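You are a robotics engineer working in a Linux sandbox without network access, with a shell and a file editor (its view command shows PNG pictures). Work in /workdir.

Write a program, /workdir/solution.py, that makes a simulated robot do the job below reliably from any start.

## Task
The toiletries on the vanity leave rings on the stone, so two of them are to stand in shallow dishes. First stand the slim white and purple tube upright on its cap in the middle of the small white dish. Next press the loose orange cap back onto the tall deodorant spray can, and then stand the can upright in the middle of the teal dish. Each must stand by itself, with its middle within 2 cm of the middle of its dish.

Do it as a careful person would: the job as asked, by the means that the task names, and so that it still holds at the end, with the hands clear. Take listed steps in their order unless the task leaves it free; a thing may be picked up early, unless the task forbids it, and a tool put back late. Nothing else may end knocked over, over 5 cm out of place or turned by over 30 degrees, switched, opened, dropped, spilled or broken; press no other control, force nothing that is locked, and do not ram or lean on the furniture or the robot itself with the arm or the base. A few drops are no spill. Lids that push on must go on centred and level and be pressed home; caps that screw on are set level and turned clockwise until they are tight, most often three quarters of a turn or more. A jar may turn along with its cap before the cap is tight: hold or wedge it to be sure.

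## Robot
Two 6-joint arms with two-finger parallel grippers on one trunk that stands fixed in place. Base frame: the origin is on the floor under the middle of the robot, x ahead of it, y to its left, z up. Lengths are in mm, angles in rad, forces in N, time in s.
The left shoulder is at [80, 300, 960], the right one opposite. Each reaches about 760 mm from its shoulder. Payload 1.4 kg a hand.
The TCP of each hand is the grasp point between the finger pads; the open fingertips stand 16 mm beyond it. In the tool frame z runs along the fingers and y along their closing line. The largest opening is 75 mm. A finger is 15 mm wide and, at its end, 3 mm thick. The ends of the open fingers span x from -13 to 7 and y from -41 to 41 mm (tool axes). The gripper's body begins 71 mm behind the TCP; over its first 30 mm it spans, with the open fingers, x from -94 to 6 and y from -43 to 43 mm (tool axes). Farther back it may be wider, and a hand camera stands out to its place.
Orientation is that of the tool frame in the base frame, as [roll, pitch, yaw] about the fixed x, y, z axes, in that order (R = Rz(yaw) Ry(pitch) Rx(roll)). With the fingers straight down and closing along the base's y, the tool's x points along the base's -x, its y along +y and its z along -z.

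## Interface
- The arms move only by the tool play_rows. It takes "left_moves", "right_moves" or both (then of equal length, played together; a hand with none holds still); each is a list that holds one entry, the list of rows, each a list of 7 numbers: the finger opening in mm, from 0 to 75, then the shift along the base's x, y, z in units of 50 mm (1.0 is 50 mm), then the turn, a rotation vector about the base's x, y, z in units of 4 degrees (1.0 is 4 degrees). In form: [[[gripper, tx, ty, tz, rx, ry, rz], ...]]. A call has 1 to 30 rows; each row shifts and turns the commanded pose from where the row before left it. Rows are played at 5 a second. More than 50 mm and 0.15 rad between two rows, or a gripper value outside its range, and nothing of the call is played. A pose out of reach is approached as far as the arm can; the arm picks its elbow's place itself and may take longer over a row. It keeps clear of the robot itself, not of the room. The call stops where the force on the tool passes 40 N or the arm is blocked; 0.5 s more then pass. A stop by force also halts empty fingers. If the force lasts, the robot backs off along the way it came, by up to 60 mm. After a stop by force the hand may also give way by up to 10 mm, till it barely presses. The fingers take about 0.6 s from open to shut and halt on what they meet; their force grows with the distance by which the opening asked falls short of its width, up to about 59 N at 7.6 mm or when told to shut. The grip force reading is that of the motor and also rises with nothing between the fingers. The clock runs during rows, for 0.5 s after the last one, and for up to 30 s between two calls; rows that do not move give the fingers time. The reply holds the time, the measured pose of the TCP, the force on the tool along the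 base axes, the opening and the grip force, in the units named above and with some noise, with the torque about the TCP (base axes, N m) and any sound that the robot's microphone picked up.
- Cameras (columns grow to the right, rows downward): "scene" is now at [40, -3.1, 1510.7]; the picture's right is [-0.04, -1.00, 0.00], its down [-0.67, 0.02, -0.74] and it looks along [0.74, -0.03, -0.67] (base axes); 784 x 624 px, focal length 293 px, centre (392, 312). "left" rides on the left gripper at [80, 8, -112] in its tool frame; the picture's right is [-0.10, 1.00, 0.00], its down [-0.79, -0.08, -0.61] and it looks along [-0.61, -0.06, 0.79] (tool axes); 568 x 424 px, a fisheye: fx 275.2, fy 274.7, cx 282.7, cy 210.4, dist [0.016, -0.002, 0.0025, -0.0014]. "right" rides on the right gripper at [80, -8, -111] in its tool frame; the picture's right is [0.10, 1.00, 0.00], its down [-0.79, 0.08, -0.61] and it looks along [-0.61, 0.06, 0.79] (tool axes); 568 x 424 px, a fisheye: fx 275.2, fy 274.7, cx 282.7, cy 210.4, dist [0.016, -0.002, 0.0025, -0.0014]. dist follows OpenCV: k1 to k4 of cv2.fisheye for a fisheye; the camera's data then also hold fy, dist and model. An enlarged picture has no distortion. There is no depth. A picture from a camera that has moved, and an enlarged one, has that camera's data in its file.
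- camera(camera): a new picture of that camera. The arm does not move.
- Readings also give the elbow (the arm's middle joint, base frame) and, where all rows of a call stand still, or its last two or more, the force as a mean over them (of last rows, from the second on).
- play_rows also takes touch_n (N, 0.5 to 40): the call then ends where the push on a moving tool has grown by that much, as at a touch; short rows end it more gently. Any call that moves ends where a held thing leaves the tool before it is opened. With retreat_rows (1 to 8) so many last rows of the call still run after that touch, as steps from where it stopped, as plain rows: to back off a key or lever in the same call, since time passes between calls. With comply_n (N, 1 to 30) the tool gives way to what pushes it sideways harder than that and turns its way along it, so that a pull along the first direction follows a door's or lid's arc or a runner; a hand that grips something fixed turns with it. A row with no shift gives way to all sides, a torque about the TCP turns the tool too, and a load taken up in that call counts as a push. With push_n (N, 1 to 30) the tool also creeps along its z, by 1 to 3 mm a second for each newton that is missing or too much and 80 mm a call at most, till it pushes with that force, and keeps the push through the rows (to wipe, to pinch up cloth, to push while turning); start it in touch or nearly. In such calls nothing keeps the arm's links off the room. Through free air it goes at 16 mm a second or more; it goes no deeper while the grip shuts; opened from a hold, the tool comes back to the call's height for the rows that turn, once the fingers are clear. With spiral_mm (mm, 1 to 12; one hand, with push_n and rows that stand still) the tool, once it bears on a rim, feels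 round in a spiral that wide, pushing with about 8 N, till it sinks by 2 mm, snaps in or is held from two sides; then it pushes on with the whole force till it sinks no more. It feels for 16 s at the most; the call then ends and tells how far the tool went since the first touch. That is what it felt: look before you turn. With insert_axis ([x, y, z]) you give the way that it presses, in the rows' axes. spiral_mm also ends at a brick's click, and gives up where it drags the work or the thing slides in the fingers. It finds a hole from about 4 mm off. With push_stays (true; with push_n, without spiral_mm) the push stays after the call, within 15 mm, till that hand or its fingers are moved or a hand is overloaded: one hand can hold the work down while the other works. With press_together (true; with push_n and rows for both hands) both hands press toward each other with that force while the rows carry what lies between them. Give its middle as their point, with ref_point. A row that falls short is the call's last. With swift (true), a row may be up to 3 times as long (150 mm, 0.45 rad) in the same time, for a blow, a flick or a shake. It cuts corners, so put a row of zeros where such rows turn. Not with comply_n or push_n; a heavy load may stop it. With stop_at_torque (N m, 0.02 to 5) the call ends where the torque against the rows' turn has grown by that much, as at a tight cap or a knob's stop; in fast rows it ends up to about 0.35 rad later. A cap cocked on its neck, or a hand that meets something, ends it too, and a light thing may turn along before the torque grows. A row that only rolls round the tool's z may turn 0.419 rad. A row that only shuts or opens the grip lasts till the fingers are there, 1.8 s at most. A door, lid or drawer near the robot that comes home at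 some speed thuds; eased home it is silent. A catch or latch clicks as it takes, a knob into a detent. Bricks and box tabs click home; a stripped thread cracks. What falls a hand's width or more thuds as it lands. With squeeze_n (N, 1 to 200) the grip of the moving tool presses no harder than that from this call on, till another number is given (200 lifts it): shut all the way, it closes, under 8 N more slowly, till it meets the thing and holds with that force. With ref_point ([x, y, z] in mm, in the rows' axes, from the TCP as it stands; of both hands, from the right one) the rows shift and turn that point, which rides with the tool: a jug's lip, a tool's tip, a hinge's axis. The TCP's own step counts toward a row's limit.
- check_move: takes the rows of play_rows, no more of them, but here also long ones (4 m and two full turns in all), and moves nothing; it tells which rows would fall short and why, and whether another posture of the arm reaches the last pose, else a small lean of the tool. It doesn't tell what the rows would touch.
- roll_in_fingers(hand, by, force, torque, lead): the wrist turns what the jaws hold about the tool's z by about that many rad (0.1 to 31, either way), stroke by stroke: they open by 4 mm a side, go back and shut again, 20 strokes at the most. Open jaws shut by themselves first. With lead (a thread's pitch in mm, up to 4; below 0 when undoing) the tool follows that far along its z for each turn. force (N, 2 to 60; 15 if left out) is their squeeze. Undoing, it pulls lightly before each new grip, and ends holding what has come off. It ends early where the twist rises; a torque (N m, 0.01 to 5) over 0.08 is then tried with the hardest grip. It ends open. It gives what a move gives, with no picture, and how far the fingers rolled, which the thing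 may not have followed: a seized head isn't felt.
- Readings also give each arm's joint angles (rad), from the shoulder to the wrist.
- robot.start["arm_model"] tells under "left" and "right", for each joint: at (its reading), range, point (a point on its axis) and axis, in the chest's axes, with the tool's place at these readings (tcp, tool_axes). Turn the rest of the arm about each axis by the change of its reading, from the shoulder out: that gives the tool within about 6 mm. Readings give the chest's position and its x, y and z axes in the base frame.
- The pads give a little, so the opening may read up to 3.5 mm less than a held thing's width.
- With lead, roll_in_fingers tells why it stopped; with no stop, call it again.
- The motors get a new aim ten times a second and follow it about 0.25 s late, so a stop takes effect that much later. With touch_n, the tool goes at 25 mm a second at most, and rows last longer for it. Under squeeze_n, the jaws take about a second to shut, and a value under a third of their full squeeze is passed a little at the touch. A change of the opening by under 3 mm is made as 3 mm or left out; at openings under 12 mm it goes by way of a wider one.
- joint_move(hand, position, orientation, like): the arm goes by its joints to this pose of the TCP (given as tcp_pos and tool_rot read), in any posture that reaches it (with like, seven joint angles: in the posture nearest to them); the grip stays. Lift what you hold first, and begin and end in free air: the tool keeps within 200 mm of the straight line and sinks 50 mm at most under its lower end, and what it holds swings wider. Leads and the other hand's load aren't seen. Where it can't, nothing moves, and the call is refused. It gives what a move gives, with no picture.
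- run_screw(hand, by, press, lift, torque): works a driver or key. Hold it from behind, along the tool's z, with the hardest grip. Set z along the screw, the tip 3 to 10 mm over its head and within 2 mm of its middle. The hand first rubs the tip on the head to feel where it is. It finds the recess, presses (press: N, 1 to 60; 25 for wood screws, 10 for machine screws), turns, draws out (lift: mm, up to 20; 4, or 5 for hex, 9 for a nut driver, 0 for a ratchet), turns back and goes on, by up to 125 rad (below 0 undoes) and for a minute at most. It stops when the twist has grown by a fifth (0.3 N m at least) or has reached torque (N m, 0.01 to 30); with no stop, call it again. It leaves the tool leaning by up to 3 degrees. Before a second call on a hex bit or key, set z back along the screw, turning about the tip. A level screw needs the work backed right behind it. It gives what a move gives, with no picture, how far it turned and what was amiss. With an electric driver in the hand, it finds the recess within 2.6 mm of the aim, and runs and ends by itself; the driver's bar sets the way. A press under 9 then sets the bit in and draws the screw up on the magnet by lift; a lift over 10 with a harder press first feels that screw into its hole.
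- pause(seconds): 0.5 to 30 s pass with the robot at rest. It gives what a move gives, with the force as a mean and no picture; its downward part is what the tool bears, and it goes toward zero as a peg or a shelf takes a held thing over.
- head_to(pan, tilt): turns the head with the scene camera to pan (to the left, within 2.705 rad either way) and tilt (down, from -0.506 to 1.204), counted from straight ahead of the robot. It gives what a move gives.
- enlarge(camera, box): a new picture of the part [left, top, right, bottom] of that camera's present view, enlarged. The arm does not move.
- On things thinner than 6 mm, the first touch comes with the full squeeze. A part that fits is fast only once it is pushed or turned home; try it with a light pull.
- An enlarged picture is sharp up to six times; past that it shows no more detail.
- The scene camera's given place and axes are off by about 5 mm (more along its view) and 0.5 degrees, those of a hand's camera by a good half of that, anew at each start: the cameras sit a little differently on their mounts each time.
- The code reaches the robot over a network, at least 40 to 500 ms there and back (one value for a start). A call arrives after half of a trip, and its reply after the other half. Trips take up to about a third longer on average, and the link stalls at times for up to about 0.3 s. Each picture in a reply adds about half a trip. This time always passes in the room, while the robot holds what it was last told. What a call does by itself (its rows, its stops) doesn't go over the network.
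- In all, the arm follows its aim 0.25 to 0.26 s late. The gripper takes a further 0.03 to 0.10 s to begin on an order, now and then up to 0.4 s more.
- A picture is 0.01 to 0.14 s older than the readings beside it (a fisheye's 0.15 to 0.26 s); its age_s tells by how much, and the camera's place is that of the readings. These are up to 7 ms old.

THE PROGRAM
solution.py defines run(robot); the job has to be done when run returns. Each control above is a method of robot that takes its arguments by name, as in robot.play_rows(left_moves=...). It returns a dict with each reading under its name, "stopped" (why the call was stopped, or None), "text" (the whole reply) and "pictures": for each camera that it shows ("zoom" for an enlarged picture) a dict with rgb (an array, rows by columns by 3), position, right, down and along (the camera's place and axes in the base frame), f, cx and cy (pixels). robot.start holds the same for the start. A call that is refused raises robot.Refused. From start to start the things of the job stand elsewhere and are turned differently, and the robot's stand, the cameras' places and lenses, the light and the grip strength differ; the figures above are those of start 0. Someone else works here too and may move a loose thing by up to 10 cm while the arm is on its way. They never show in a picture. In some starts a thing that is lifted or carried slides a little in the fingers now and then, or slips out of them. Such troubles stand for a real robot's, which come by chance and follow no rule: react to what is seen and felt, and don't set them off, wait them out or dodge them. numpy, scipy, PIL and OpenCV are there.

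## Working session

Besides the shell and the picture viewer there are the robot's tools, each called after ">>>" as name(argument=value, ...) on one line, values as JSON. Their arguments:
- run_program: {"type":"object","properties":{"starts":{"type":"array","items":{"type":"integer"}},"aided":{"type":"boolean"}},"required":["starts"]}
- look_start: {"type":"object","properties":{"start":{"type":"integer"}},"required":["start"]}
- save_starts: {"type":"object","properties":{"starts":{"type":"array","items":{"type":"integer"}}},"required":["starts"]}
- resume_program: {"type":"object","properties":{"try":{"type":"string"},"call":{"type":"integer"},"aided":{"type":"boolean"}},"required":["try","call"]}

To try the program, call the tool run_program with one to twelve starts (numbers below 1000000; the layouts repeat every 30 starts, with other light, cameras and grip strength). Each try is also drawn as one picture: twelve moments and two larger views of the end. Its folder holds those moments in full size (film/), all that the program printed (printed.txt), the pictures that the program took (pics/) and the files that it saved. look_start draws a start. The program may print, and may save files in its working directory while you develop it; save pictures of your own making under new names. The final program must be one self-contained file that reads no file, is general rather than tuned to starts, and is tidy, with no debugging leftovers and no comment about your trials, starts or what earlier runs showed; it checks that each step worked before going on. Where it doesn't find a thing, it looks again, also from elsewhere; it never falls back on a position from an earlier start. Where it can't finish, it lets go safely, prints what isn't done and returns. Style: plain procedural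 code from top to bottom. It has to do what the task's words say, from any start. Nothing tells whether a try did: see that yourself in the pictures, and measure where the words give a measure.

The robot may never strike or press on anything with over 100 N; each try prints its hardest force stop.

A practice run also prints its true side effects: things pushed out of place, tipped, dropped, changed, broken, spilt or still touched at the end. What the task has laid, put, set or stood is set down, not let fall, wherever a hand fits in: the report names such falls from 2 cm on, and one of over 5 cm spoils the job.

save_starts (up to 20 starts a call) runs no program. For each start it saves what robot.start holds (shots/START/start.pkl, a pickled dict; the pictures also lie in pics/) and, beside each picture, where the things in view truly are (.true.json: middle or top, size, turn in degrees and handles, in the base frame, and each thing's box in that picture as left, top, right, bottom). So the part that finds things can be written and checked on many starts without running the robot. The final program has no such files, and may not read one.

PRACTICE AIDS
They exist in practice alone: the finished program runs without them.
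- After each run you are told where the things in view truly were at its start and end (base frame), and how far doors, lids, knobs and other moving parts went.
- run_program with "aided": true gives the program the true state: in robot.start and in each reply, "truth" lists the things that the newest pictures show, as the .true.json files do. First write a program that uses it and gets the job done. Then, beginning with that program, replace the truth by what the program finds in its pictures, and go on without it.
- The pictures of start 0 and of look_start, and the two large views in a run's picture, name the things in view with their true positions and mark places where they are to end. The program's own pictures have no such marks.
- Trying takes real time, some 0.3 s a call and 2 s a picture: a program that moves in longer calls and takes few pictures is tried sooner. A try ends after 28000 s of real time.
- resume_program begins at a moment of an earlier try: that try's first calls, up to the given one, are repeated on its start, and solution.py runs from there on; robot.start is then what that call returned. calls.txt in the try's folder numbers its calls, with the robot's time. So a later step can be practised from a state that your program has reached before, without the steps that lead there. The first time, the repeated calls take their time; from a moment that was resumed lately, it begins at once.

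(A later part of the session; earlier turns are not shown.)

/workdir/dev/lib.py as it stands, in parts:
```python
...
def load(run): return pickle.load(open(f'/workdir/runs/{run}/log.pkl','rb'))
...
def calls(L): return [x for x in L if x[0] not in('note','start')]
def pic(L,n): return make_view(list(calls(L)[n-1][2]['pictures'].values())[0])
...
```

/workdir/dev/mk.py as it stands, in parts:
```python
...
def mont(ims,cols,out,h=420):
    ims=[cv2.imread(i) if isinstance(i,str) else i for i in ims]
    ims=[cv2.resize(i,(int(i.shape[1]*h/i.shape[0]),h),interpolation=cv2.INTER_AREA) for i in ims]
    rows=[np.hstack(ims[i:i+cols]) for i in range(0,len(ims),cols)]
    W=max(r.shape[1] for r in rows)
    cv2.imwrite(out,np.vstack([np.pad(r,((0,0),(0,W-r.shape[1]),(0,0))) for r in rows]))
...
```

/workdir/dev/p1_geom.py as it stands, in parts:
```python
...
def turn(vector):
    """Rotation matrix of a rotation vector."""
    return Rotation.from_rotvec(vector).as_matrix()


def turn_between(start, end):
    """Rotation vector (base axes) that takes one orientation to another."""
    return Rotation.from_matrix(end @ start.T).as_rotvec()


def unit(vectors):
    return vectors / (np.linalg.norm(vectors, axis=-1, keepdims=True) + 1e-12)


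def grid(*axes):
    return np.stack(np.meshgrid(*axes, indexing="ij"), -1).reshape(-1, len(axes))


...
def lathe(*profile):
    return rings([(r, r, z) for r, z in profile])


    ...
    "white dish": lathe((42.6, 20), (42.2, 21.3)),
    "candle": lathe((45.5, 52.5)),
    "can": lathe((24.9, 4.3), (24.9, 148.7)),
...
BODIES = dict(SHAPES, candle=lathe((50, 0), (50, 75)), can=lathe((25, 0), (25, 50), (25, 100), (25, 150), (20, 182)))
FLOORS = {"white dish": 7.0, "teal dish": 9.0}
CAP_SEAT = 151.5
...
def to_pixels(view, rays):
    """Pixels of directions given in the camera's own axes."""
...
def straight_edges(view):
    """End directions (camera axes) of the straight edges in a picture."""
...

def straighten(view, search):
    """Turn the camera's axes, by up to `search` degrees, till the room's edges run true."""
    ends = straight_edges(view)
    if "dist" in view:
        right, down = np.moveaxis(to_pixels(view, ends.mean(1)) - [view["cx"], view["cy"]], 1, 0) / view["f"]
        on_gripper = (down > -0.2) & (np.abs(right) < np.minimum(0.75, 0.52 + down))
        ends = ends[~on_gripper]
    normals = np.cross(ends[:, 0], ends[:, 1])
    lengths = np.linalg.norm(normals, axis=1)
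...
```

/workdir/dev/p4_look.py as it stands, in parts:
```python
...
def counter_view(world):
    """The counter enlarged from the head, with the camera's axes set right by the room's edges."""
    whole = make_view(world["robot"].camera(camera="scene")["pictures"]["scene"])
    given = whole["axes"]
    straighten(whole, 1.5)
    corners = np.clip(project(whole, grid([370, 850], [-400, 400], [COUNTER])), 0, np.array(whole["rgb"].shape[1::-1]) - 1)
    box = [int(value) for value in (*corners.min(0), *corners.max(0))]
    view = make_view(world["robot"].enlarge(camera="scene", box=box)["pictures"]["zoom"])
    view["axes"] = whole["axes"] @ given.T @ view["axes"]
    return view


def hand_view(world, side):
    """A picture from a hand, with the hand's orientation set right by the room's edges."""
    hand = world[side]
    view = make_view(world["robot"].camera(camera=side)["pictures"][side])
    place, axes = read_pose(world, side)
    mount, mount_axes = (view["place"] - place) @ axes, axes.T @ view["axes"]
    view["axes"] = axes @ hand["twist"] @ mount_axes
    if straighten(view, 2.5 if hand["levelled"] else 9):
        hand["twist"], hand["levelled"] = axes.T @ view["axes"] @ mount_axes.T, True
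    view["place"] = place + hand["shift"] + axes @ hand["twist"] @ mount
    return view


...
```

```bash
cd /workdir/dev; cat p6_task.py dbg.py lib.py; cat v4.py t17.py mk.py
```

```text
# ---------------------------------------------------------------- handling

FINGERTIP = np.array([3.0, 0.0, 16.0])


def travel(world, side, place, axes):
    return move(world, side, plan_route(world, side, place, axes), 22.0)


def back_away(world, side, way):
    place, axes = true_pose(world, side)
    move(world, side, [(place + way, axes)], 12.0)


def pick(world, side, name, holds):
    """Take hold of a standing thing; False if it was not where it was seen or the grip came up empty."""
    foot, axes = world["things"][name]
    plan = plan_pose(world, side, foot, holds, [name], (75, 56) if name == "tube" else (75,))
    if not plan:
        return False
    dbg('pick', name, side, plan)
    place, tool = plan["place"], plan["axes"]
    world[side]["opening"] = plan["opening"]
    travel(world, side, place + plan["way"] + 20 * UP, tool)
    if not sight(world, side, name, 28):
        return False
    move(world, side, [(place + plan["way"] * 0.7, tool)], 12.0)
    settle(world, side, place + plan["way"] * 0.7, tool, 2.5)
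    if not sight(world, side, name, 8):
        return False
    now = true_pose(world, side)[0]
    play(world, side, [(world[side]["aim"][0] + place - now, world[side]["aim"][1])], 10.0)
    if not sight(world, side, name, 4):
        back_away(world, side, plan["way"])
        return False
    settle(world, side, place, tool, 2.0, 3)
    set_opening(world, side, 0, squeeze_n=GRIPS[name][0])
    gap = set_opening(world, side, 0)
    place, tool = true_pose(world, side)
    if not 0.5 < gap / (2 * BODIES[name][:, 1].max()) < 1.5:
        set_opening(world, side, plan["opening"])
        back_away(world, side, plan["way"])
        return False
    offset = (foot - place) @ tool * [1, 0, 1]
    world["load"] = dict(name=name, pitch=plan["hold"][0], offset=offset, axes=tool.T @ axes, gap=gap, way=plan["way"] @ tool)
    del world["things"][name]
    dbg_load(world, side, 'held')
    return True


def check_load(world, side, view):
    """Measure in a picture where the load now sits in the fingers."""
    load = world["load"]
    name = load["name"]
    place, tool = true_pose(world, side)
    foot, axes = place + tool @ load["offset"], tool @ load["axes"]
    feet = foot + grid([0], [0], np.arange(-44, 9, 2.0))
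    trials = [(match(view, name, feet, turned), turned)
              for turned in [turn(UP * angle) @ axes for angle in (np.radians(np.arange(-60, 61, 15)) if name == "tube" else [0])]]
    scores, axes = max(trials, key=lambda trial: trial[0].max())
    score, seen, axes = fit(view, name, feet[scores.argmax()], axes, [name != "tube", name != "tube", 1, 0, 0, name == "tube"])
    dbg('load seen', name, score, seen - foot)
    if score > GOOD_MATCH[name]:
        load["offset"], load["axes"] = (seen - place) @ tool, tool.T @ axes
    return score > GOOD_MATCH[name]


def lower(world, side, most):
    """Sink in small steps till the hand no longer follows, because its load or its tips have come to rest."""
    heights = [read_pose(world, side)[0][2]]
    while len(heights) * 3 < most and not (len(heights) > 2 and heights[-3] - heights[-1] < 2.2):
        if play(world, side, [(world[side]["aim"][0] - 3 * UP, world[side]["aim"][1])], rest=1):
            break
        heights.append(read_pose(world, side)[0][2])
    dbg('lower', -np.diff(heights))


def let_go(world, side, way):
    load = world["load"]
    place, tool = true_pose(world, side)
    dbg_load(world, side, 'down')
    set_opening(world, side, 60 if load["name"] == "tube" else 75)
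    world["things"][load["name"]] = place + tool @ load["offset"], tool @ load["axes"]
    world["load"] = None
    back_away(world, side, way)


def put(world, side, foot, support):
    """Carry the load to a place on the counter, or on a support, and set it down there."""
    load = world["load"]
    rise = {None: 14, "can": 44}.get(support, 30) * UP
    plan = plan_pose(world, side, foot, [(load["pitch"], load["offset"])], ["can"] if support == "can" else [],
                     (60,) if load["name"] == "tube" else (75,))
    dbg('put', support, side, plan)
    tool = plan["axes"]
    stopped = travel(world, side, plan["place"] + rise, tool)
    dbg_load(world, side, 'carried ' + str(stopped))
    if stopped:
        hand_view(world, side)
        counter_view(world)
        return None
    view = sight(world, side, support, 20) if support else hand_view(world, side)
    if not view:
        return None
    check_load(world, side, view)
    place = foot - tool @ load["offset"]
    settle(world, side, place + rise, tool, 1.5)
    dbg_load(world, side, 'above', foot)
    play(world, side, [(world[side]["aim"][0] - rise + 8 * UP, world[side]["aim"][1])], 6.0)
    lower(world, side, 36)
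    dbg('contact', true_pose(world, side)[0] - place)
    let_go(world, side, plan["way"])
    return True


def press_cap(world, side):
    """Press the loose cap home with the fingertips, leaning into it a little more each step till it snaps."""
    hand, top = world[side], world["things"]["cap"][0] + 39.5 * UP
    plan = plan_pose(world, side, top + 25 * UP, [(pitch, FINGERTIP) for pitch in range(55, 20, -5)], ["cap", "can"], (12,))
    dbg('press', side, plan)
    tool, hand["opening"] = plan["axes"], 12
    travel(world, side, plan["place"], tool)
    if not sight(world, side, "cap", 20):
        return
    settle(world, side, plan["place"] - 8 * UP, tool, 1.5)
    if not sight(world, side, "cap", 4):
        return
    settle(world, side, plan["place"] - 12 * UP, tool, 1.5)
    lower(world, side, 36)
    dbg('contact', true_pose(world, side)[0] + tool @ FINGERTIP - top)
    (place, axes), aims = read_pose(world, side), [hand["aim"]]
    bias = joint_angles(hand, *hand["aim"]) - joint_angles(hand, place, axes)
    for force in np.arange(3, 36, 2.5):
        now, now_axes = read_pose(world, side)
        wanted = joint_angles(hand, np.array([*place[:2], now[2]]), axes)
        bias += 0.5 * (wanted - joint_angles(hand, now, now_axes))
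        lean = arm_pose(hand, wanted)[2].T @ np.concatenate([-UP, np.cross(axes @ FINGERTIP, -UP)]) * force / 1000 / STIFFNESS
        if world["snapped"] or np.abs(lean + bias).max() > 0.44 or np.linalg.norm((now - place) * [1, 1, 0.5]) > 12:
            break
        aims.append(arm_pose(hand, wanted + bias + lean)[:2])
        if play(world, side, aims[-1:], 15.0):
            break
    dbg('pressed', force, world['snapped'], world['reply'].get(side + '_mean force'), read_pose(world, side)[0] - place)
    if hand["aim"] is aims[-1]:
        play(world, side, aims[-2::-1], 25.0)
    back_away(world, side, 35 * UP)


def stands_in(world, name, dish):
    return np.linalg.norm((world["things"][name][0] - world["things"][dish][0])[:2]) < 13


def next_step(world):
    things = world["things"]
    if not stands_in(world, "tube", "white dish"):
        if pick(world, "left", "tube", holds_for("tube")):
            return put(world, "left", things["white dish"][0] + FLOORS["white dish"] * UP, "white dish")
        return False
    seat = things["can"][0] + CAP_SEAT * UP
    if np.linalg.norm(things["cap"][0] - seat) > 12:
        def capping_holds(can_foot):
            return [hold for hold in holds_for("cap") if plan_pose(world, "right", can_foot + (CAP_SEAT + 50) * UP, [hold], ["can"])]
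        holds = capping_holds(things["can"][0])
        if not holds:
            def cost_of(foot):
                return 0.1 * np.linalg.norm((foot - SHOULDERS["right"])[:2]) + 0.03 * np.linalg.norm(foot - things["teal dish"][0])
            spot = free_spot(world, "can", cost_of)
            dbg('can spot', spot - things["white dish"][0])
            return pick(world, "right", "can", holds_for("can")) and put(world, "right", spot, None)
        if not plan_pose(world, "right", things["cap"][0], holds, ["cap"]):
            def cost_of(foot):
                if foot[1] < things["white dish"][0][1]:
                    return np.inf
                plans = [plan_pose(world, side, foot, holds[:1], ["cap"]) for side in SHOULDERS]
                return sum(plan["cost"] for plan in plans) + 0.03 * np.linalg.norm(foot - seat) if all(plans) else np.inf
            spot = free_spot(world, "cap", cost_of)
            dbg('cap spot', spot - things["white dish"][0])
            return pick(world, "left", "cap", holds_for("cap")) and put(world, "left", spot, None)
        return pick(world, "right", "cap", holds) and put(world, "right", seat, "can")
    if not world["snapped"]:
        press_cap(world, "right")
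        return True
    if not stands_in(world, "can", "teal dish"):
        if pick(world, "right", "can", holds_for("can")):
            del things["cap"]
            return put(world, "right", things["teal dish"][0] + FLOORS["teal dish"] * UP, "teal dish")
        return False
    return "done"


def run(robot):
    world = dict(robot=robot, reply=robot.start, things={}, load=None, snapped=False)
    for side, parked in PARKED.items():
        place, axes = read_pose(world, side)
        world[side] = dict(aim=(place, axes), shift=np.zeros(3), twist=np.eye(3), opening=75, levelled=False,
                           model=robot.start["arm_model"][side], chest=np.array(robot.start["chest position"]))
        move(world, side, [(place + [-20, 0, 115], axes), parked], 35.0)
        hand_view(world, side)
    robot.head_to(pan=0, tilt=0.8)
    for _ in range(10):
        survey(world)
        if any(name not in world["things"] for name in SHAPES if name != "candle"):
            print("missing")
            return
        result = next_step(world)
        if result in (None, "done"):
            print("result", result)
            return
        for side, parked in PARKED.items():
            if np.linalg.norm(true_pose(world, side)[0] - parked[0]) > 50:
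                travel(world, side, *parked)

# ---- dev only
import pickle as _pk, time as _tm
np.set_printoptions(precision=1,suppress=True,linewidth=200)
_LOG=[]; _T={}; _OUT=open('detail.txt','w') if __name__!='lib' else None
_NAMES={'night serum':'tube','shell dish':'white dish','deodorant spray':'can','ring dish':'teal dish','deodorant cap':'cap','jar candle':'candle'}
def _truth(r):
    for t in r.get('truth',[]):
        if t['name'] in _NAMES: _T[_NAMES[t['name']]]=dict(t,foot=np.array([*t['centre'][:2],t['foot_top_z'][0]]))
class _Spy:
    def __init__(s,r): s._r=r; s.start=r.start; s.Refused=r.Refused; _truth(r.start)
    def __getattr__(s,k):
        f=getattr(s._r,k)
        def g(**a):
            r=f(**a); _LOG.append((k,a,r)); _truth(r)
            odd=[l for l in r['text'].split('\n') if l.startswith(('heard','stopped')) or 'out of reach' in l]
            if odd: dbg('!!',[l[:110] for l in odd])
            return r
        return g
def _n(): return sum(x[0] not in('note','start') for x in _LOG)
def _f(x):
    if isinstance(x,dict) and 'cost' in x: return f"cost {x['cost']:.0f} room {x['room']:.0f} pitch {x['hold'][0]} yaw {np.degrees(np.arctan2(x['axes'][1,2],x['axes'][0,2])):.0f} open {x['opening']} way {x['way'][2]:.0f}"
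    return f'{x:.2f}' if isinstance(x,(float,np.floating)) else str(x)
def dbg(*a): print(_n(),*map(_f,a),file=_OUT,flush=True); _LOG.append(('note',a[0],a[1:]))
def dbg_found(world,name,score,foot,axes):
    if name=='teal dish' and name in _T and foot is not None: _T['ref']=foot-_T[name]['foot']
    dbg('  found',name,score,foot,*((foot-_T[name]['foot']-_T['ref'],_T[name]['tilt']) if name in _T and foot is not None else ()))
def dbg_sight(world,side,target,score,res,error,log):
    dbg(' sight',side,target,score,'res',res,'shift',world[side]['shift']-error,' '.join(f'{n[:5]} {s:.2f} {e-error}' for n,s,e in log))
    _LOG.append(('note','state',dict(things=dict(world['things']),hand={k:v for k,v in world[side].items()},side=side,target=target,load=dict(world['load'] or {}))))
def dbg_load(world,side,tag,goal=None):
    l=world['load']; p,R=true_pose(world,side); t=_T.get(l['name']); f=p+R@l['offset']
    dbg('load',tag,l['name'],'gap',world['reply'][side+'_finger_gap'],*(('true',t['foot'],'tilt',t['tilt'],'belief-true',f-t['foot']-_T['ref']) if t else ()),*(('belief-goal',f-goal) if goal is not None else ()))
_run=run
def run(robot):
    _LOG.append(('start',{},robot.start)); t0=_tm.process_time()
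    try: _run(_Spy(robot))
    finally: dbg('cpu',_tm.process_time()-t0); _pk.dump(_LOG,open('log.pkl','wb'))
import glob
exec(''.join(open(f).read() for f in sorted(glob.glob('/workdir/dev/p[0-9]_*.py'))))
def dbg(*a): pass
dbg_found=dbg_sight=dbg_load=dbg
import pickle,time,glob,sys
from mk import mont
np.set_printoptions(precision=1,suppress=True,linewidth=170)
NAMES={'night serum':'tube','shell dish':'white dish','deodorant spray':'can','ring dish':'teal dish','deodorant cap':'cap','jar candle':'candle'}
def truth(r):
    return {NAMES[t['name']]:dict(t,foot=np.array([*t['centre'][:2],t['foot_top_z'][0]])) for t in r['truth'] if t['name'] in NAMES}
def load(run): return pickle.load(open(f'/workdir/runs/{run}/log.pkl','rb'))
def draw(im,view,name,foot,axes,col=(0,255,0),k=1):
    p,o=outline(view,name,foot,axes,80)
    for q in project(view,foot+p@axes.T): cv2.circle(im,tuple((((q+.5)*k-.5)*16).astype(int)),12,col,-1,cv2.LINE_AA,4)
def survey_view(L,tag='survey'):
    i=[j for j,(k,a,r) in enumerate(L) if k=='note' and a==tag][0]
    sc=make_view(L[i-2][2]['pictures']['scene']); A0=sc['axes']; straighten(sc,1.5)
    v=make_view(L[i-1][2]['pictures']['zoom']); v['axes']=sc['axes']@A0.T@v['axes']
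    T=truth(L[0][2]); T.update(truth(L[i-1][2])); T.setdefault('candle',{'foot':T['white dish']['foot']+[190,28,0]})
    return v,T
def noted(L,tag):
    for j,(k,a,r) in enumerate(L):
        if k=='note' and a==tag:
            rep=[x[2] for x in L[:j] if x[0] in('play_rows','start')][-1]
            T={}
            for x in L[:j]:
                if x[0]!='note' and 'truth' in x[2]: T.update(truth(x[2]))
            yield make_view(list(L[j-1][2]['pictures'].values())[0]),T,rep
RUNS=sorted(r.split('/')[-1] for r in glob.glob('/workdir/runs/00[79]_start*'))
def calls(L): return [x for x in L if x[0] not in('note','start')]
def pic(L,n): return make_view(list(calls(L)[n-1][2]['pictures'].values())[0])
def sights(L):
    """views with the believed pose, before correction"""
    n=0
    for j,x in enumerate(L):
        if x[0] not in('note','start'): n+=1
        if x[0]=='play_rows': rep=x[2]
        if x[0]=='camera': P=x[2]
        if x[0]=='note' and x[1]=='state':
            s=x[2]; w={'reply':rep,s['side']:dict(s['hand']),'things':s['things'],'load':s['load'] or None}
            w['robot']=type('R',(),{'camera':lambda self,camera,P=P:P})()
            T={}
            for y in L[:j]:
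                if y[0]!='note' and 'truth' in y[2]: T.update(truth(y[2]))
            yield n,w,s['side'],s['target'],T
def g3(a): return (np.clip(a,0,1)*255).astype(np.uint8)[...,None].repeat(3,2)
from lib import *
import lib
L=load(sys.argv[1]); ims=[]; want=list(map(int,sys.argv[2:]))
for n,w,side,target,T in sights(L):
    if n not in want: continue
    v=hand_view(w,side); print(n,'twist',np.degrees(Rotation.from_matrix(w[side]['twist']).as_rotvec()),end=' ')
    f,A=w['things'][target]; st=np.arange(-20,21,2.); feet=f+grid(st,st,st); s=match(v,target,feet,A); f1=feet[s.argmax()]
    sc,f2,A=fit(v,target,f1,A,[1,1,1,0,0,target=='tube']); print(s.max().round(2),f1-f,round(sc,2),f2-f)
    im=cv2.resize(v['rgb'][:,:,::-1],None,fx=3,fy=3,interpolation=cv2.INTER_CUBIC)
    draw(im,v,target,f2,A,k=3); draw(im,v,target,f,A,(255,0,0),k=3)
    c=(project(v,middle_of(target,f2,A))*3).astype(int); im=np.pad(im,((300,300),(300,300),(0,0)))
    ims.append(im[c[1]+60:c[1]+540,c[0]+60:c[0]+540][::-1,::-1])
mont(ims,4,'../pics/v.png',450)
from lib import *
for run in sys.argv[1:]:
  L=load(run); rep=L[0][2]
  for n,(k,a,r) in enumerate(calls(L),1):
    if k=='play_rows': rep=r
    if k=='camera' and a['camera']!='scene':
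        side=a['camera']; v=make_view(r['pictures'][side]); P,R=read_pose({'reply':rep},side); M=R.T@v['axes']
        ok=straighten(v,9); print(n,side[0],np.degrees(Rotation.from_matrix(R.T@v['axes']@M.T).as_rotvec()) if ok else None,end=' | ')
  print('\n')
import sys,cv2,numpy as np
def mont(ims,cols,out,h=420):
    ims=[cv2.imread(i) if isinstance(i,str) else i for i in ims]
    ims=[cv2.resize(i,(int(i.shape[1]*h/i.shape[0]),h),interpolation=cv2.INTER_AREA) for i in ims]
    rows=[np.hstack(ims[i:i+cols]) for i in range(0,len(ims),cols)]
    W=max(r.shape[1] for r in rows)
    cv2.imwrite(out,np.vstack([np.pad(r,((0,0),(0,W-r.shape[1]),(0,0))) for r in rows]))
if __name__=='__main__':
    mont(sys.argv[3:],int(sys.argv[1]),'/workdir/pics/v.png',int(sys.argv[2]))
```

View /workdir/start0/pics/000_scene.png

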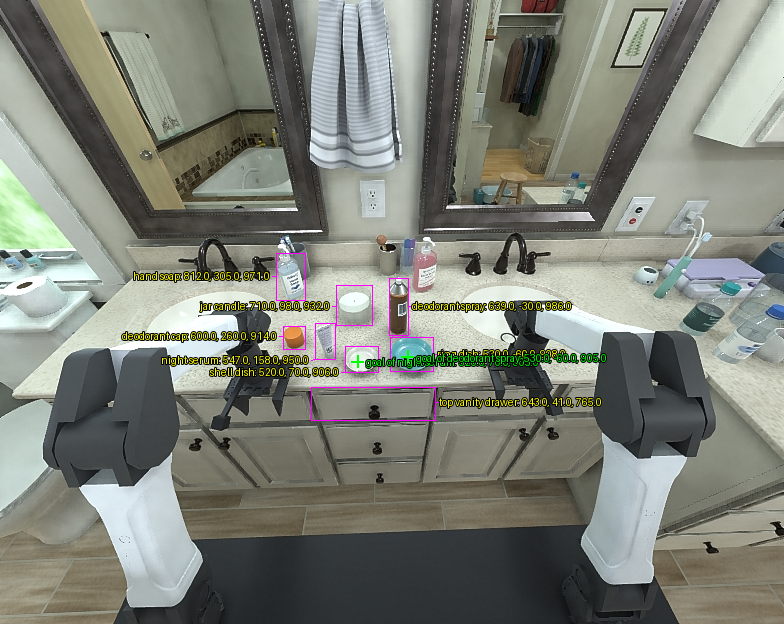

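```bash
cd /workdir; ls runs | tail -20; ls runs/013_start5 runs/013_start5/pics; cat runs/013_start5/detail.txt; nproc; free -g
```

```text
008_start5
009_start63
009_start64
009_start65
009_start66
009_start67
009_start68
009_start70
009_start71
009_start72
009_start73
009_start74
009_start75
010_start5
010_start7
011_start5
012_start5
013_start0
013_start11
013_start5
runs/013_start5:
calls.txt
detail.txt
film
film.png
log.pkl
pics
printed.txt
solution.py

runs/013_start5/pics:
000_left.json
000_left.png
000_right.json
000_right.png
000_scene.json
000_scene.png
002_left.json
002_left.png
005_right.json
005_right.png
007_scene.json
007_scene.png
008_zoom.json
008_zoom.png
011_left.json
011_left.png
014_left.json
014_left.png
017_left.json
017_left.png
025_left.json
025_left.png
046_scene.json
046_scene.png
047_zoom.json
047_zoom.png
050_left.json
050_left.png
053_left.json
053_left.png
056_left.json
056_left.png
060_scene.json
060_scene.png
061_zoom.json
061_zoom.png
064_left.json
064_left.png
067_left.json
067_left.png
070_left.json
070_left.png
074_scene.json
074_scene.png
075_zoom.json
075_zoom.png
078_left.json
078_left.png
081_left.json
081_left.png
083_left.json
083_left.png
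092_left.json
092_left.png
112_scene.json
112_scene.png
113_zoom.json
113_zoom.png
117_right.json
117_right.png
120_right.json
120_right.png
122_right.json
122_right.png
130_right.json
130_right.png
132_scene.json
132_scene.png
133_zoom.json
133_zoom.png
7   found teal dish 0.98 [ 489.  -111.9  895. ] [0. 0. 0.] 0
7   found white dish 0.95 [480.4  20.2 895. ] [1.4 2.1 0. ] 0
7   found candle 0.91 [673.3  46.9 895. ] [ 4.3  0.8 -0. ] 0
7   found can 0.35 [ 462.7 -221.6  895. ] [ 0.7 -2.6  0. ] 0
7   found cap 1.00 [561.8 213.6 895. ] [2.8 5.5 0. ] 0
7   found tube 0.77 [580.5  81.  895. ] [ 4.5  2.9 -0. ] 0
7 pick tube left cost 0 room 27 pitch 38 yaw -23 open 75 way 46
9  sight left tube 0.73 res [ 0.5 -0.  -0. ] shift [4.8 2.8 3.2] teal  0.71 [ 0.6  2.2 -0.1] white 0.85 [ 1.2 -1.3 -0.7] candl 0.75 [-4.6  4.  -1.5] can 0.50 [ 2.  -0.6  1.4] cap 1.00 [-3.7 -1.6  1.3] tube 0.73 [ 2.3 -1.2 -0.8]
12  sight left tube 0.64 res [ 2.5 -1.   0. ] shift [4.5 3.8 2.7] teal  0.08 [-0.7 -3.7 -1.2] white 0.87 [-0.9  1.5  2.7] candl 0.53 [-1.1 -0.5 -0.2] cap 0.94 [-1.8 -2.  -2.5] tube 0.65 [ 3.7 -1.5 -0.5]
14  sight left tube 0.65 res [-0. -0. -0.] shift [3.8 5.2 0.7] teal  0.44 [ 2.6 -4.3 -0. ] white 0.50 [-0.9  1.   0.6] candl -0.09 [ 4.2 -5.   0.2] tube 0.65 [ 1.3 -0.6  0.1]
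19 load held tube gap 23.10 true [567.  80. 895.] tilt 0 belief-true [ 4.1  2.1 -0. ]
19 put white dish left cost 13 room 9 pitch 38 yaw -34 open 60 way 46
20 load carried None tube gap 21.60 true [467.  20. 915.] tilt 2 belief-true [ 3.1  3.3 10. ]
21  sight left white dish 0.60 res [-0.2 -0.4  0. ] shift [2.6 3.1 1.9] teal  0.60 [-1.2  2.5  0.6] white 0.62 [-0.8  0.5  0.6] candl 0.98 [-4.   2.  -1.1] can 0.54 [-0.9  2.3 -2.6]
21 load seen tube 0.70 [ 0.1  0.1 -9. ]
23 load above tube gap 21.60 true [467.  19. 930.] tilt 1 belief-true [4.2 2.2 3. ] belief-goal [-0.2 -1.  31. ]
33 lower [1.8 0.5 4.3 1.8 4.4 2.7 2.  1.5 0.1]
33 contact [ 2.6 -2.7  2. ]
33 load down tube gap 21.30 true [470.  18. 902.] tilt 1 belief-true [5.6 0.4 2. ]
38   found teal dish 0.98 [ 489.  -111.9  895. ] [0. 0. 0.] 0
38   found white dish 0.54 [480.2  20.2 895. ] [ 1.2  2.  -0. ] 0
38   found candle 0.94 [673.9  48.  895. ] [ 5.   1.8 -0. ] 0
38   found can 0.36 [ 464.5 -221.9  895. ] [ 2.6 -3.1 -0. ] 0
38   found cap 1.00 [561.7 213.7 895. ] [2.7 5.6 0. ] 0
38   found tube 0.75 [481.8  17.8 902. ] [ 1.9  1.6 -0. ] 0
38 cap spot [-24.2 129.   -0. ]
38 pick cap left cost 1 room 19 pitch 38 yaw -10 open 75 way 46
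40  sight left cap 0.73 res [ 4.2 -1.  -0. ] shift [15.   6.1  6.3] teal  0.09 [-1.1  0.1  0.1] white 0.43 [-0.9  1.4  0.5] candl 1.00 [-8.8 -3.  -1.7] cap 0.46 [ 5.6 -1.4 -2.4] tube 0.83 [-1.5 -3.1  0.4]
43  sight left cap 0.93 res [ 4.9 -1.1  0. ] shift [13.2  6.   3.5] white -0.02 [-2.   0.4  0.4] candl -0.04 [-2.1 -0.4 -1.6] cap 0.90 [ 3.8 -0.8 -0.8] tube 0.83 [-4.8  3.4  0.2]
45  sight left cap 0.14 res [ 4.1 -0.5 -0. ] shift [13.2  4.5  3.5] candl 0.18 [ 1.1  0.5 -1.1] cap 0.17 [ 3.6 -0.4 -0.3]
49   found teal dish 0.98 [ 489.5 -113.   895. ] [0. 0. 0.] 0
49   found white dish 0.54 [480.7  19.1 895. ] [ 1.2  2.1 -0. ] 0
49   found candle 0.96 [674.1  46.  895. ] [ 4.6  1.  -0. ] 0
49   found can 0.39 [ 466.4 -220.5  895. ] [ 3.9 -0.5 -0. ] 0
49   found cap 1.00 [562.4 212.5 895. ] [2.9 5.5 0. ] 0
49   found tube 0.77 [482.3  16.8 902. ] [ 1.9  1.8 -0. ] 0
49 cap spot [-24.2 128.9  -0. ]
49 pick cap left cost 1 room 19 pitch 38 yaw -10 open 75 way 46
51  sight left cap 0.78 res [ 4.8 -0.8  0. ] shift [14.7  4.9  6.1] white 0.26 [-0.1  0.9 -0.3] candl 0.99 [-8.5 -1.7 -2. ] cap 0.58 [ 4.9 -0.9 -1.9] tube 0.83 [-2.6  0.9  1.2]
54  sight left cap 0.88 res [ 4.1 -0.8 -0. ] shift [13.8  4.   3.5] white -0.11 [-1.4  1.4  0.8] candl -0.05 [-2.8  0.2 -1.4] cap 0.89 [ 3.5 -0.7 -0.7] tube 0.83 [-4.9  5.1  0.4]
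56  sight left cap 0.09 res [ 8.8 -1.7  0. ] shift [17.8  0.   2. ] candl 0.15 [-3.9 -2.8  0.7] cap 0.15 [ 7.8 -1.5  0.5]
60   found teal dish 0.98 [ 490.5 -112.5  895. ] [0. 0. 0.] 0
60   found white dish 0.57 [479.7  20.7 895. ] [-0.8  3.2  0. ] 0
60   found candle 0.97 [670.4  47.7 895. ] [-0.1  2.2 -0. ] 0
60   found can 0.35 [ 462.6 -221.2  895. ] [-0.9 -1.7  0. ] 0
60   found cap 1.00 [561.8 214.7 895. ] [1.3 7.2 0. ] 0
60   found tube 0.76 [480.8  18.3 902. ] [-0.6  2.8 -0. ] 0
60 cap spot [-22.2 128.4  -0. ]
60 pick cap left cost 1 room 19 pitch 38 yaw -10 open 75 way 46
62  sight left cap 0.76 res [ 3.7 -0.7  0. ] shift [12.7  6.5  6.9] white 0.26 [ 0.9 -1.3 -1.1] candl 1.00 [-5.5 -1.7 -1.7] cap 0.57 [ 3.8 -0.7 -1.5] tube 0.84 [-2.1  0.5  1.4]
65  sight left cap 0.94 res [0.2 0.4 0. ] shift [3.3 4.7 4.4] candl 0.66 [ 0.5  0.9 -2.2] cap 0.93 [-1.   0.1  0.3]
67  sight left cap 0.43 res [-1.  -0.9 -0. ] shift [-0.9  5.   0. ] candl 0.14 [ 2.3 -0.2 -0.3] cap 0.44 [-0.2  0.  -0. ]
72 load held cap gap 45.00 true [550. 210. 895.] tilt 0 belief-true [ 1.3  7.3 -0. ]
72 put None left cost 1 room 19 pitch 38 yaw -21 open 75 way 46
73 load carried None cap gap 45.00 true [448. 149. 907.] tilt 0 belief-true [-0.4  4.   0.2]
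74 load seen cap 0.96 [-3.6  1.2 -3.5]
78 load above cap gap 45.00 true [452. 145. 914.] tilt 1 belief-true [-3.3  5.9 -2.8] belief-goal [ 1.7 -0.7 16.2]
87 lower [1.5 2.8 4.4 2.6 2.2 2.9 1.6 0.1]
87 contact [ 4.  -2.1 -3.3]
87 load down cap gap 45.00 true [454. 143. 895.] tilt 0 belief-true [-2.2  6.1 -3.5]
92   found teal dish 0.97 [ 490.7 -111.5  895. ] [0. 0. 0.] 0
92   found white dish 0.54 [479.9  20.  895. ] [-0.7  1.4 -0. ] 0
92   found candle 0.92 [669.5  47.7 895. ] [-1.2  1.2 -0. ] 0
92   found can 0.34 [ 462.3 -221.4  895. ] [-1.4 -2.9  0. ] 0
92   found cap 1.00 [465.1 146.3 895. ] [0.4 4.7 0. ] 0
92   found tube 0.75 [481.8  17.8 902. ] [ 0.1  1.3 -0. ] 0
92 pick cap right cost 2 room 19 pitch 38 yaw 41 open 75 way 46
95  sight right cap 0.95 res [-0.4 -0.1  0. ] shift [-1.3  6.4 10.3] white 0.19 [ 3.   0.8 -1.5] candl 0.52 [ 2.3  2.2 -2.1] cap 0.95 [-1.5 -1.4  0.9] tube 0.71 [-0.3 -0.1 -0.2]
98  sight right cap 0.67 res [ 0.9  0.9 -0. ] shift [-9.  4. 13.] white 0.17 [ 4.5  0.7 -1.4] candl 0.63 [-2.3  4.9 -0.8] cap 0.63 [ 1.9  1.7 -0.6] tube 0.62 [-4.1 -3.4  1.2]
100  sight right cap 0.49 res [-4.1 -4.1 -0. ] shift [-6.6  5.2  8.1] white 0.48 [ 6.5  4.2 -0.1] candl 0.20 [ 3.3 -0.6 -1.8] cap 0.49 [-3.9 -4.  -0.1]
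105 load held cap gap 44.40 true [455. 143. 895.] tilt 0 belief-true [-1.3  5.6  0. ]
105 put can right cost 0 room 132 pitch 38 yaw 11 open 75 way 46
106 !! ['right hand out of reach, approached as far as the arm can: row 8 (row 8: the arm is stretched; short by 9.0 mm']
106 load carried out of reach cap gap 44.40 true [ 460.  149. 1028.] tilt 0 belief-true [-7.4 -2.7  3.1]
109 cpu 34.47
2
               total        used        free      shared  buff/cache   available
Mem:               3           0           3           0           0           3
Swap:              0           0           0
```

```bash
cd /workdir/dev; python t17.py 013_start5 013_start0 013_start11; python - <<'E'
from lib import *
L=load('013_start5')
print([t for t in L[0][2]['truth'] if 'goal' in t['name']][:2], L[0][2].keys())
ims=[pic(L,n)['rgb'][:,:,::-1] for n in (40,43,45,95,98,100)]
mont(ims,3,'../pics/v.png',424)
E
grep -o '"goal[^}]*}' ../start0/pics/*.json | head; ls ../start0/pics
```

```text
2 l [ 0.9 -1.5 -0.2] | 4 r [ 0.1 -4.1  4. ] | 9 l [ 0.2 -0.6  0.3] | 12 l [ 0.2 -1.5 -0.7] | 14 l [ 0.3 -0.6 -0.1] | 21 l [ 0.1 -0.6  0.6] | 40 l [ 3.8 -0.4  2.8] | 43 l None | 45 l None | 51 l None | 54 l None | 56 l None | 62 l [-0.4 -1.  -1. ] | 65 l None | 67 l None | 74 l [-0.  -0.7  0.4] | 95 r [-0.9 -4.1  5.2] | 98 r [-2.4 -4.5  4.6] | 100 r [-0.4 -3.7  4.8] | 107 r [-0.6 -3.4  4.8] | 

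2 l [-0.  -1.7  2.2] | 4 r [-1.2  0.7  2.6] | 9 l [ 0.6 -1.4  1.6] | 12 l [ 0.8 -1.1  1.6] | 14 l [ 0.5 -1.3  1.7] | 19 l [ 0.  -1.5  2.1] | 37 l [-0.2 -1.4  2.4] | 40 l [-0.6 -1.2  2.4] | 42 l [-0.2 -1.4  2.5] | 

2 l [-0.1 -2.4  0.4] | 4 r [-1.3  0.8  2.2] | 9 l [ 0.4 -1.8  0.2] | 12 l [ 0.5 -2.1  0.2] | 14 l [-0.2 -1.9  0.1] | 21 l [ 0.4 -2.3  0.2] | 38 l [ 0.1 -1.8  0.5] | 41 l [ 0.  -1.9  0.5] | 43 l [ 0.  -2.9  0.7] | 

[] dict_keys(['stopped', 'text', 'time_s', 'left_tcp_pos', 'left_tool_rot', 'left_wrist_force', 'left_wrist_torque', 'left_finger_gap', 'left_grasp_force', 'left_joint angles', 'left_elbow', 'right_tcp_pos', 'right_tool_rot', 'right_wrist_force', 'right_wrist_torque', 'right_finger_gap', 'right_grasp_force', 'right_joint angles', 'right_elbow', 'chest position', 'chest axes', 'head pan, tilt', 'truth', 'pictures', 'arm_model'])
000_left.json
000_left.png
000_right.json
000_right.png
000_scene.json
000_scene.png
```

View /workdir/pics/v.png

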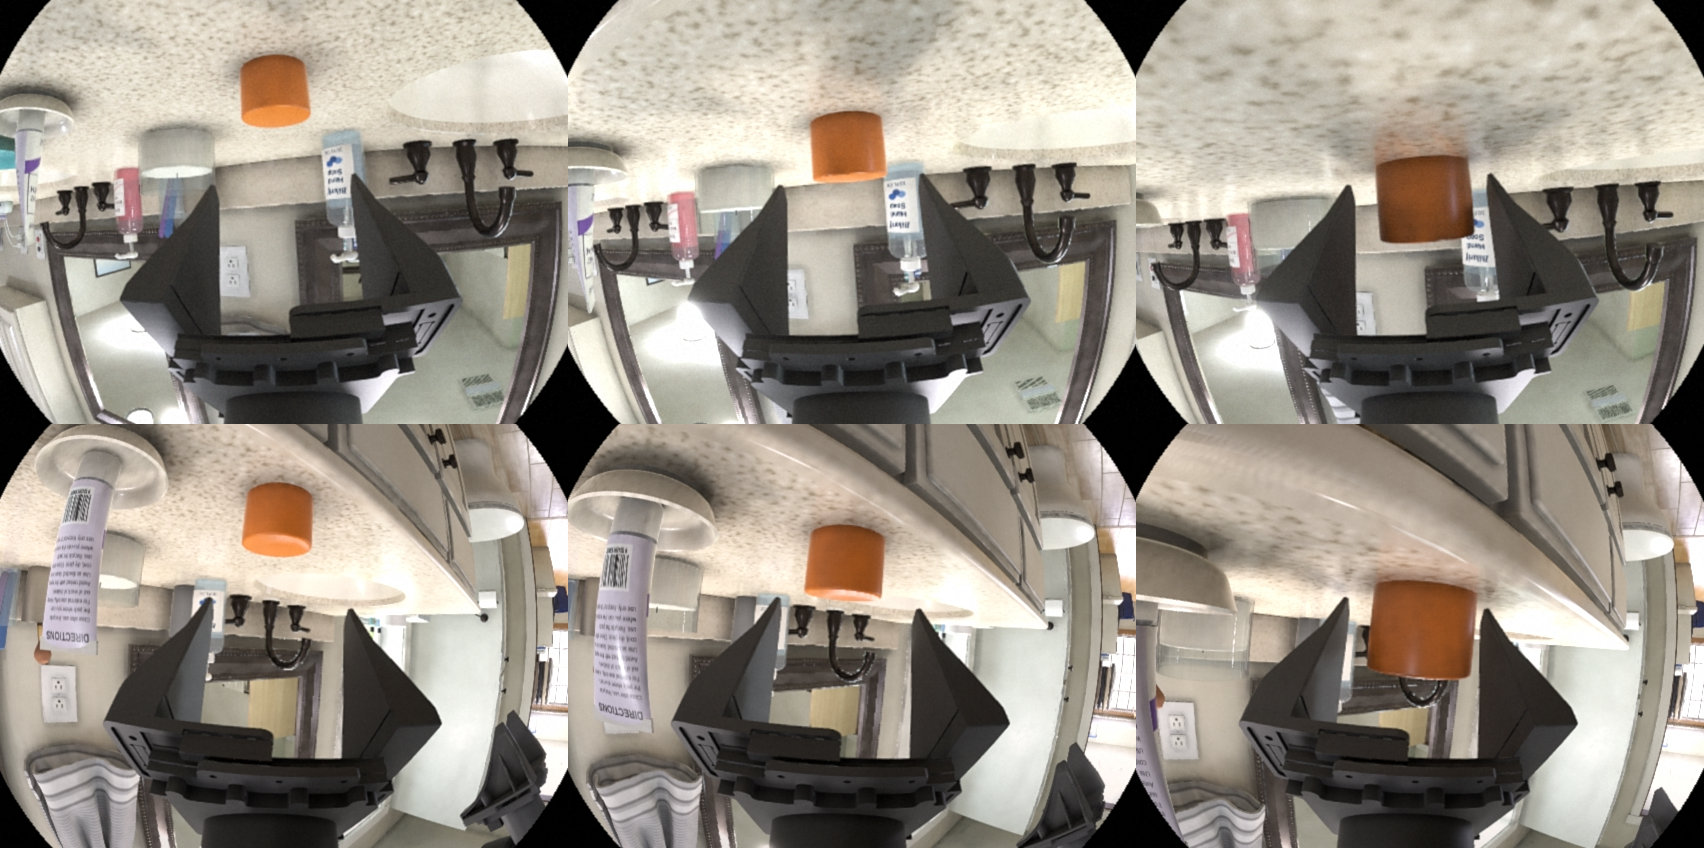

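```bash
cd /workdir/dev; cp -r /workdir/dev /workdir/dev_bak1; python - <<'E'
import re
s=open('p1_geom.py').read()
a=s.index('def straighten(')
s=s[:a]+'''def straighten(view, doubt):
    """Turn the camera's axes, doubtful by some degrees, till the room's edges run true; returns the doubt left."""
    ends, given = straight_edges(view), view["axes"]
    if "dist" in view:
        right, down = np.moveaxis(to_pixels(view, ends.mean(1)) - [view["cx"], view["cy"]], 1, 0) / view["f"]
        on_gripper = (down > -0.2) & (np.abs(right) < np.minimum(0.75, 0.52 + down))
        ends = ends[~on_gripper]
    normals = np.cross(ends[:, 0], ends[:, 1])
    lengths = np.linalg.norm(normals, axis=1)
    normals, lengths = unit(normals[lengths > 0.05]), lengths[lengths > 0.05]
    if len(normals) < 8:
        return doubt
    steps = np.radians(1.2) * np.arange(-int(1.8 * doubt - 0.5), int(1.8 * doubt - 0.5) + 1)
    trials = turn(grid(steps, steps, steps)) @ given
    misses = np.abs(trials @ normals.T).min(1)
    axes = trials[(np.exp(-0.5 * (misses / 0.02) ** 2) @ np.minimum(lengths, 0.3)).argmax()]
    prior = np.eye(3) / np.radians(doubt) ** 2
    for spread in (0.02, 0.012, 0.008, 0.006, 0.006, 0.006):
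        seen = normals @ axes.T
        nearest = np.eye(3)[np.abs(seen).argmin(1)]
        miss, slope = (seen * nearest).sum(1), np.cross(seen, nearest)
        sigma = spread * np.maximum(1, 0.15 / lengths)
        weighted = slope.T * np.exp(-0.5 * (miss / sigma / 1.5) ** 2) / (1.5 * sigma) ** 2
        information = weighted @ slope + prior
        axes = turn(-np.linalg.solve(information, weighted @ miss + prior @ turn_between(given, axes))) @ axes
    view["axes"] = axes
    return np.degrees(np.linalg.eigvalsh(information)[0] ** -0.5)


'''
s=s.replace('lathe((45.5, 52.5))','lathe((45.5, 51))').replace('"teal dish": 9.0','"teal dish": 10.0')
open('p1_geom.py','w').write(s)
s=open('p4_look.py').read()
s=s.replace('''    if straighten(view, 2.5 if hand["levelled"] else 9):
        hand["twist"], hand["levelled"] = axes.T @ view["axes"] @ mount_axes.T, True
''','''    hand["doubt"] = np.hypot(straighten(view, hand["doubt"]), 0.6)
    hand["twist"] = axes.T @ view["axes"] @ mount_axes.T
''').replace('straighten(whole, 1.5)','straighten(whole, 0.7)')
open('p4_look.py','w').write(s)
s=open('p6_task.py').read()
s=s.replace('levelled=False','doubt=4.5')
open('p6_task.py','w').write(s)
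E
sed -i 's/straighten(sc,1.5)/straighten(sc,0.7)/' lib.py
cat > t17.py <<'E'
from lib import *
for run in sys.argv[1:]:
  L=load(run); rep=L[0][2]; w={s:dict(doubt=4.5,twist=np.eye(3),shift=np.zeros(3)) for s in('left','right')}; out={'left':'','right':''}
  for n,(k,a,r) in enumerate(calls(L),1):
    if k=='play_rows': rep=r
    if k=='camera' and a['camera']!='scene':
        side=a['camera']; w['reply']=rep; w['robot']=type('R',(),{'camera':lambda self,camera,P=r:P})()
        hand_view(w,side); out[side]+=f"{n} {np.degrees(Rotation.from_matrix(w[side]['twist']).as_rotvec())} {w[side]['doubt']:.1f} |"
  print(run,out['left'],'\n    ',out['right'])
E
python t17.py 013_start5 013_start0 013_start11 009_start63 009_start64 009_start65 009_start66 009_start70 009_start72; python - <<'E'
import json,glob
j=json.load(open(glob.glob('/workdir/shots/0/pics/*scene*.true.json')[0])) if glob.glob('/workdir/shots/0/pics/*scene*.true.json') else None
print(j if j else glob.glob('/workdir/shots/0/**',recursive=True))
E
```

```text
013_start5 2 [ 0.9 -1.5 -0.2] 0.7 |9 [ 0.2 -0.7  0.3] 0.7 |12 [ 0.3 -1.1  0. ] 0.7 |14 [ 0.3 -0.7 -0. ] 0.8 |21 [ 0.1 -0.6  0.6] 0.6 |40 [ 0.5 -0.7 -0.1] 0.8 |43 [ 0.5 -0.6  0. ] 0.9 |45 [ 0.4 -0.9 -0.1] 0.9 |51 [ 0.6 -1.1  0. ] 0.9 |54 [ 0.8 -0.7  0.4] 1.0 |56 [ 0.8 -1.   0.1] 1.0 |62 [ 0.6 -1.  -0.1] 0.9 |65 [ 0.1 -0.8 -0.4] 1.0 |67 [-0.  -0.9 -1. ] 0.9 |74 [-0.  -0.7  0.3] 0.7 | 
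     4 [ 0.1 -4.1  4. ] 0.7 |95 [-0.5 -3.9  5.1] 0.6 |98 [-0.8 -3.8  4.9] 0.7 |100 [-0.5 -3.7  4.8] 0.6 |107 [-0.6 -3.4  4.8] 0.6 |
013_start0 2 [-0.1 -1.7  2.1] 0.7 |9 [ 0.5 -1.5  1.6] 0.7 |12 [ 0.7 -1.3  1.6] 0.7 |14 [ 0.6 -1.3  1.7] 0.7 |19 [ 0.3 -1.5  2.1] 0.6 |37 [-0.1 -1.4  2.4] 0.6 |40 [-0.5 -1.3  2.4] 0.6 |42 [-0.2 -1.4  2.5] 0.6 | 
     4 [-1.2  0.7  2.6] 0.7 |
013_start11 2 [-0.1 -2.4  0.4] 0.7 |9 [ 0.3 -2.   0.2] 0.7 |12 [ 0.5 -2.1  0.2] 0.7 |14 [-0.  -1.9  0.2] 0.7 |21 [ 0.3 -2.2  0.2] 0.6 |38 [ 0.1 -1.9  0.5] 0.6 |41 [ 0.  -1.9  0.5] 0.6 |43 [ 0.2 -2.2  0.5] 0.6 | 
     4 [-1.3  0.8  2.2] 0.7 |
009_start63 6 [2.5 3.  0.3] 0.7 |9 [1.4 3.7 2.2] 0.7 |11 [1.2 3.8 2.2] 0.9 |14 [1.4 4.  2.2] 0.9 |17 [1.2 4.  2.1] 0.9 |19 [1.1 3.8 1.8] 0.9 |21 [1.1 3.7 1.8] 0.6 |25 [0.5 4.  2.2] 0.6 |31 [0.8 3.8 1.6] 0.8 |33 [0.6 3.4 1.7] 0.8 | 
     7 [ 0.3 -1.3 -2.9] 0.7 |37 [ 0.7 -1.1 -3.2] 0.8 |39 [ 0.6 -1.  -3.4] 0.8 |
009_start64 6 [ 0.5  2.  -0.6] 0.7 |9 [-0.1  2.1 -0. ] 0.6 |11 [-0.2  2.  -0. ] 0.7 |17 [-0.3  2.5  0. ] 0.7 |20 [-0.1  2.5 -0.2] 0.7 |22 [ 0.1  2.2 -0.1] 0.8 |24 [-0.   2.3 -0. ] 0.6 |28 [-0.3  2.3  0.3] 0.6 |34 [-0.4  2.5 -0.3] 0.8 |36 [-0.4  2.5 -0.8] 0.9 | 
     7 [-0.6  0.6 -4.8] 0.7 |40 [ 0.   1.  -5.7] 0.7 |42 [ 0.2  1.2 -5.7] 0.7 |
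009_start65 6 [ 1.2 -1.3 -0. ] 0.7 |9 [ 0.3 -0.7  0.4] 0.8 |11 [ 0.3 -0.7  0.4] 0.7 |17 [ 0.3 -1.   0.1] 0.8 |20 [ 0.2 -0.9 -0. ] 0.8 |22 [ 0.3 -0.9 -0.1] 0.8 |24 [ 0.1 -0.5  0.7] 0.6 |28 [ 0.2 -0.6  0.8] 0.6 |34 [ 0.7 -0.8  0.3] 0.8 |36 [ 0.2 -0.7 -0.1] 0.8 | 
     7 [-0.1 -4.2  4.1] 0.7 |40 [-0.7 -4.1  4.6] 0.8 |42 [-1.2 -4.1  4.4] 0.8 |
009_start66 6 [ 0.3  3.6 -3.8] 0.7 |9 [-0.8  3.9 -3.2] 0.7 |11 [-0.6  3.8 -2.9] 0.6 |14 [-0.8  3.7 -2.9] 0.6 |17 [-0.6  3.8 -3. ] 0.7 |19 [-0.9  4.1 -3. ] 0.7 |21 [-0.6  4.  -3. ] 0.6 |25 [-0.6  4.1 -3.1] 0.6 |31 [-1.   4.  -3.6] 0.7 |33 [-1.3  4.1 -3.8] 0.7 | 
     7 [-0.2  0.2 -1.2] 0.7 |37 [ 0.2  0.4 -2.1] 0.8 |39 [ 0.2  0.4 -2.1] 0.8 |
009_start70 6 [ 0.8 -0.2  1.1] 0.7 |9 [0.6 0.1 1.7] 0.7 |11 [0.5 0.3 1.7] 0.7 |16 [0.3 0.2 1.6] 0.7 |19 [0.3 0.  1.6] 0.7 |21 [0.3 0.3 1.6] 0.7 |23 [-0.   0.4  1.9] 0.6 |27 [0.1 0.3 1.9] 0.6 |33 [0.1 0.4 1.6] 0.7 |35 [0.1 0.4 1.5] 0.7 | 
     7 [-1.1  2.8  1.8] 0.7 |39 [-0.3  3.3  0.8] 0.7 |41 [-0.3  3.3  1. ] 0.8 |
009_start72 6 [-0.  -1.8 -2.5] 0.7 |9 [ 0.2 -1.2 -2.6] 0.7 |11 [ 0.3 -1.1 -2.4] 0.7 |14 [ 0.2 -1.  -2.5] 0.7 |17 [ 0.3 -1.  -2.4] 0.7 |19 [ 0.6 -1.3 -2.4] 0.7 |21 [ 0.2 -1.  -2.6] 0.6 |25 [-0.2 -1.3 -2.3] 0.6 |31 [ 0.2 -1.2 -2.5] 0.8 |33 [-0.  -1.1 -2.9] 0.8 | 
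     7 [-0.2  0.3 -0.4] 0.7 |37 [ 0.8  0.6 -0.8] 0.7 |39 [ 0.8  0.5 -0.8] 0.7 |
{'time_s': 0.0, 'things': [{'name': 'night serum', 'centre': [547.0, 158.0, 950.0], 'size': [39.0, 27.0, 110.0], 'yaw': 121.0, 'tilt': 0, 'foot_top_z': [895.0, 1005.0], 'box': [315, 323, 335, 359]}, {'name': 'shell dish', 'centre': [520.0, 70.0, 906.0], 'size': [84.0, 82.0, 21.0], 'yaw': 0.0, 'tilt': 0, 'foot_top_z': [895.0, 916.0], 'box': [345, 346, 378, 372]}, {'name': 'deodorant spray', 'centre': [639.0, -30.0, 986.0], 'size': [50.0, 50.0, 182.0], 'yaw': 165.0, 'tilt': 0, 'foot_top_z': [895.0, 1077.0], 'box': [389, 278, 408, 335]}, {'name': 'ring dish', 'centre': [530.0, -60.0, 908.0], 'size': [110.0, 107.0, 27.0], 'yaw': 0.0, 'tilt': 0, 'foot_top_z': [895.0, 922.0], 'box': [390, 337, 433, 371]}, {'name': 'deodorant cap', 'centre': [600.0, 260.0, 914.0], 'size': [53.0, 48.0, 39.0], 'yaw': 0.0, 'tilt': 0, 'foot_top_z': [895.0, 934.0], 'box': [283, 326, 305, 349]}, {'name': 'jar candle', 'centre': [710.0, 98.0, 932.0], 'size': [100.0, 100.0, 75.0], 'yaw': 0.0, 'tilt': 0, 'foot_top_z': [895.0, 970.0], 'box': [336, 285, 372, 325]}, {'name': 'top vanity drawer', 'centre': [643.0, 41.0, 765.0], 'handles': [[434.0, 41.0, 778.0]], 'moves': 'slides', 'axis': [-1.0, 0.0, 0.0], 'now': 0.0, 'shut_open': [0.0, 390.0], 'box': [311, 387, 435, 420]}, {'name': 'hand soap', 'centre': [812.0, 305.0, 971.0], 'size': [62.0, 43.0, 152.0], 'yaw': -50.0, 'tilt': 0, 'foot_top_z': [895.0, 1047.0], 'box': [276, 253, 305, 300]}]}
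```

```bash
cd /workdir/dev; python - <<'E'
from lib import *
ims=[]
L=load('013_start5')
vs=[pic(L,45),pic(L,100),pic(L,7)]
for run,n in (('009_start63',39),('009_start64',42),('009_start70',41),('009_start72',37)): vs.append(pic(load(run),n))
vs.append(pic(load('013_start0'),7)); vs.append(pic(load('013_start11'),7))
for v in vs: ims.append(v['rgb'][:,:,::-1])
mont(ims,3,'../pics/v.png',424)
E
```

```text
(no output)
```

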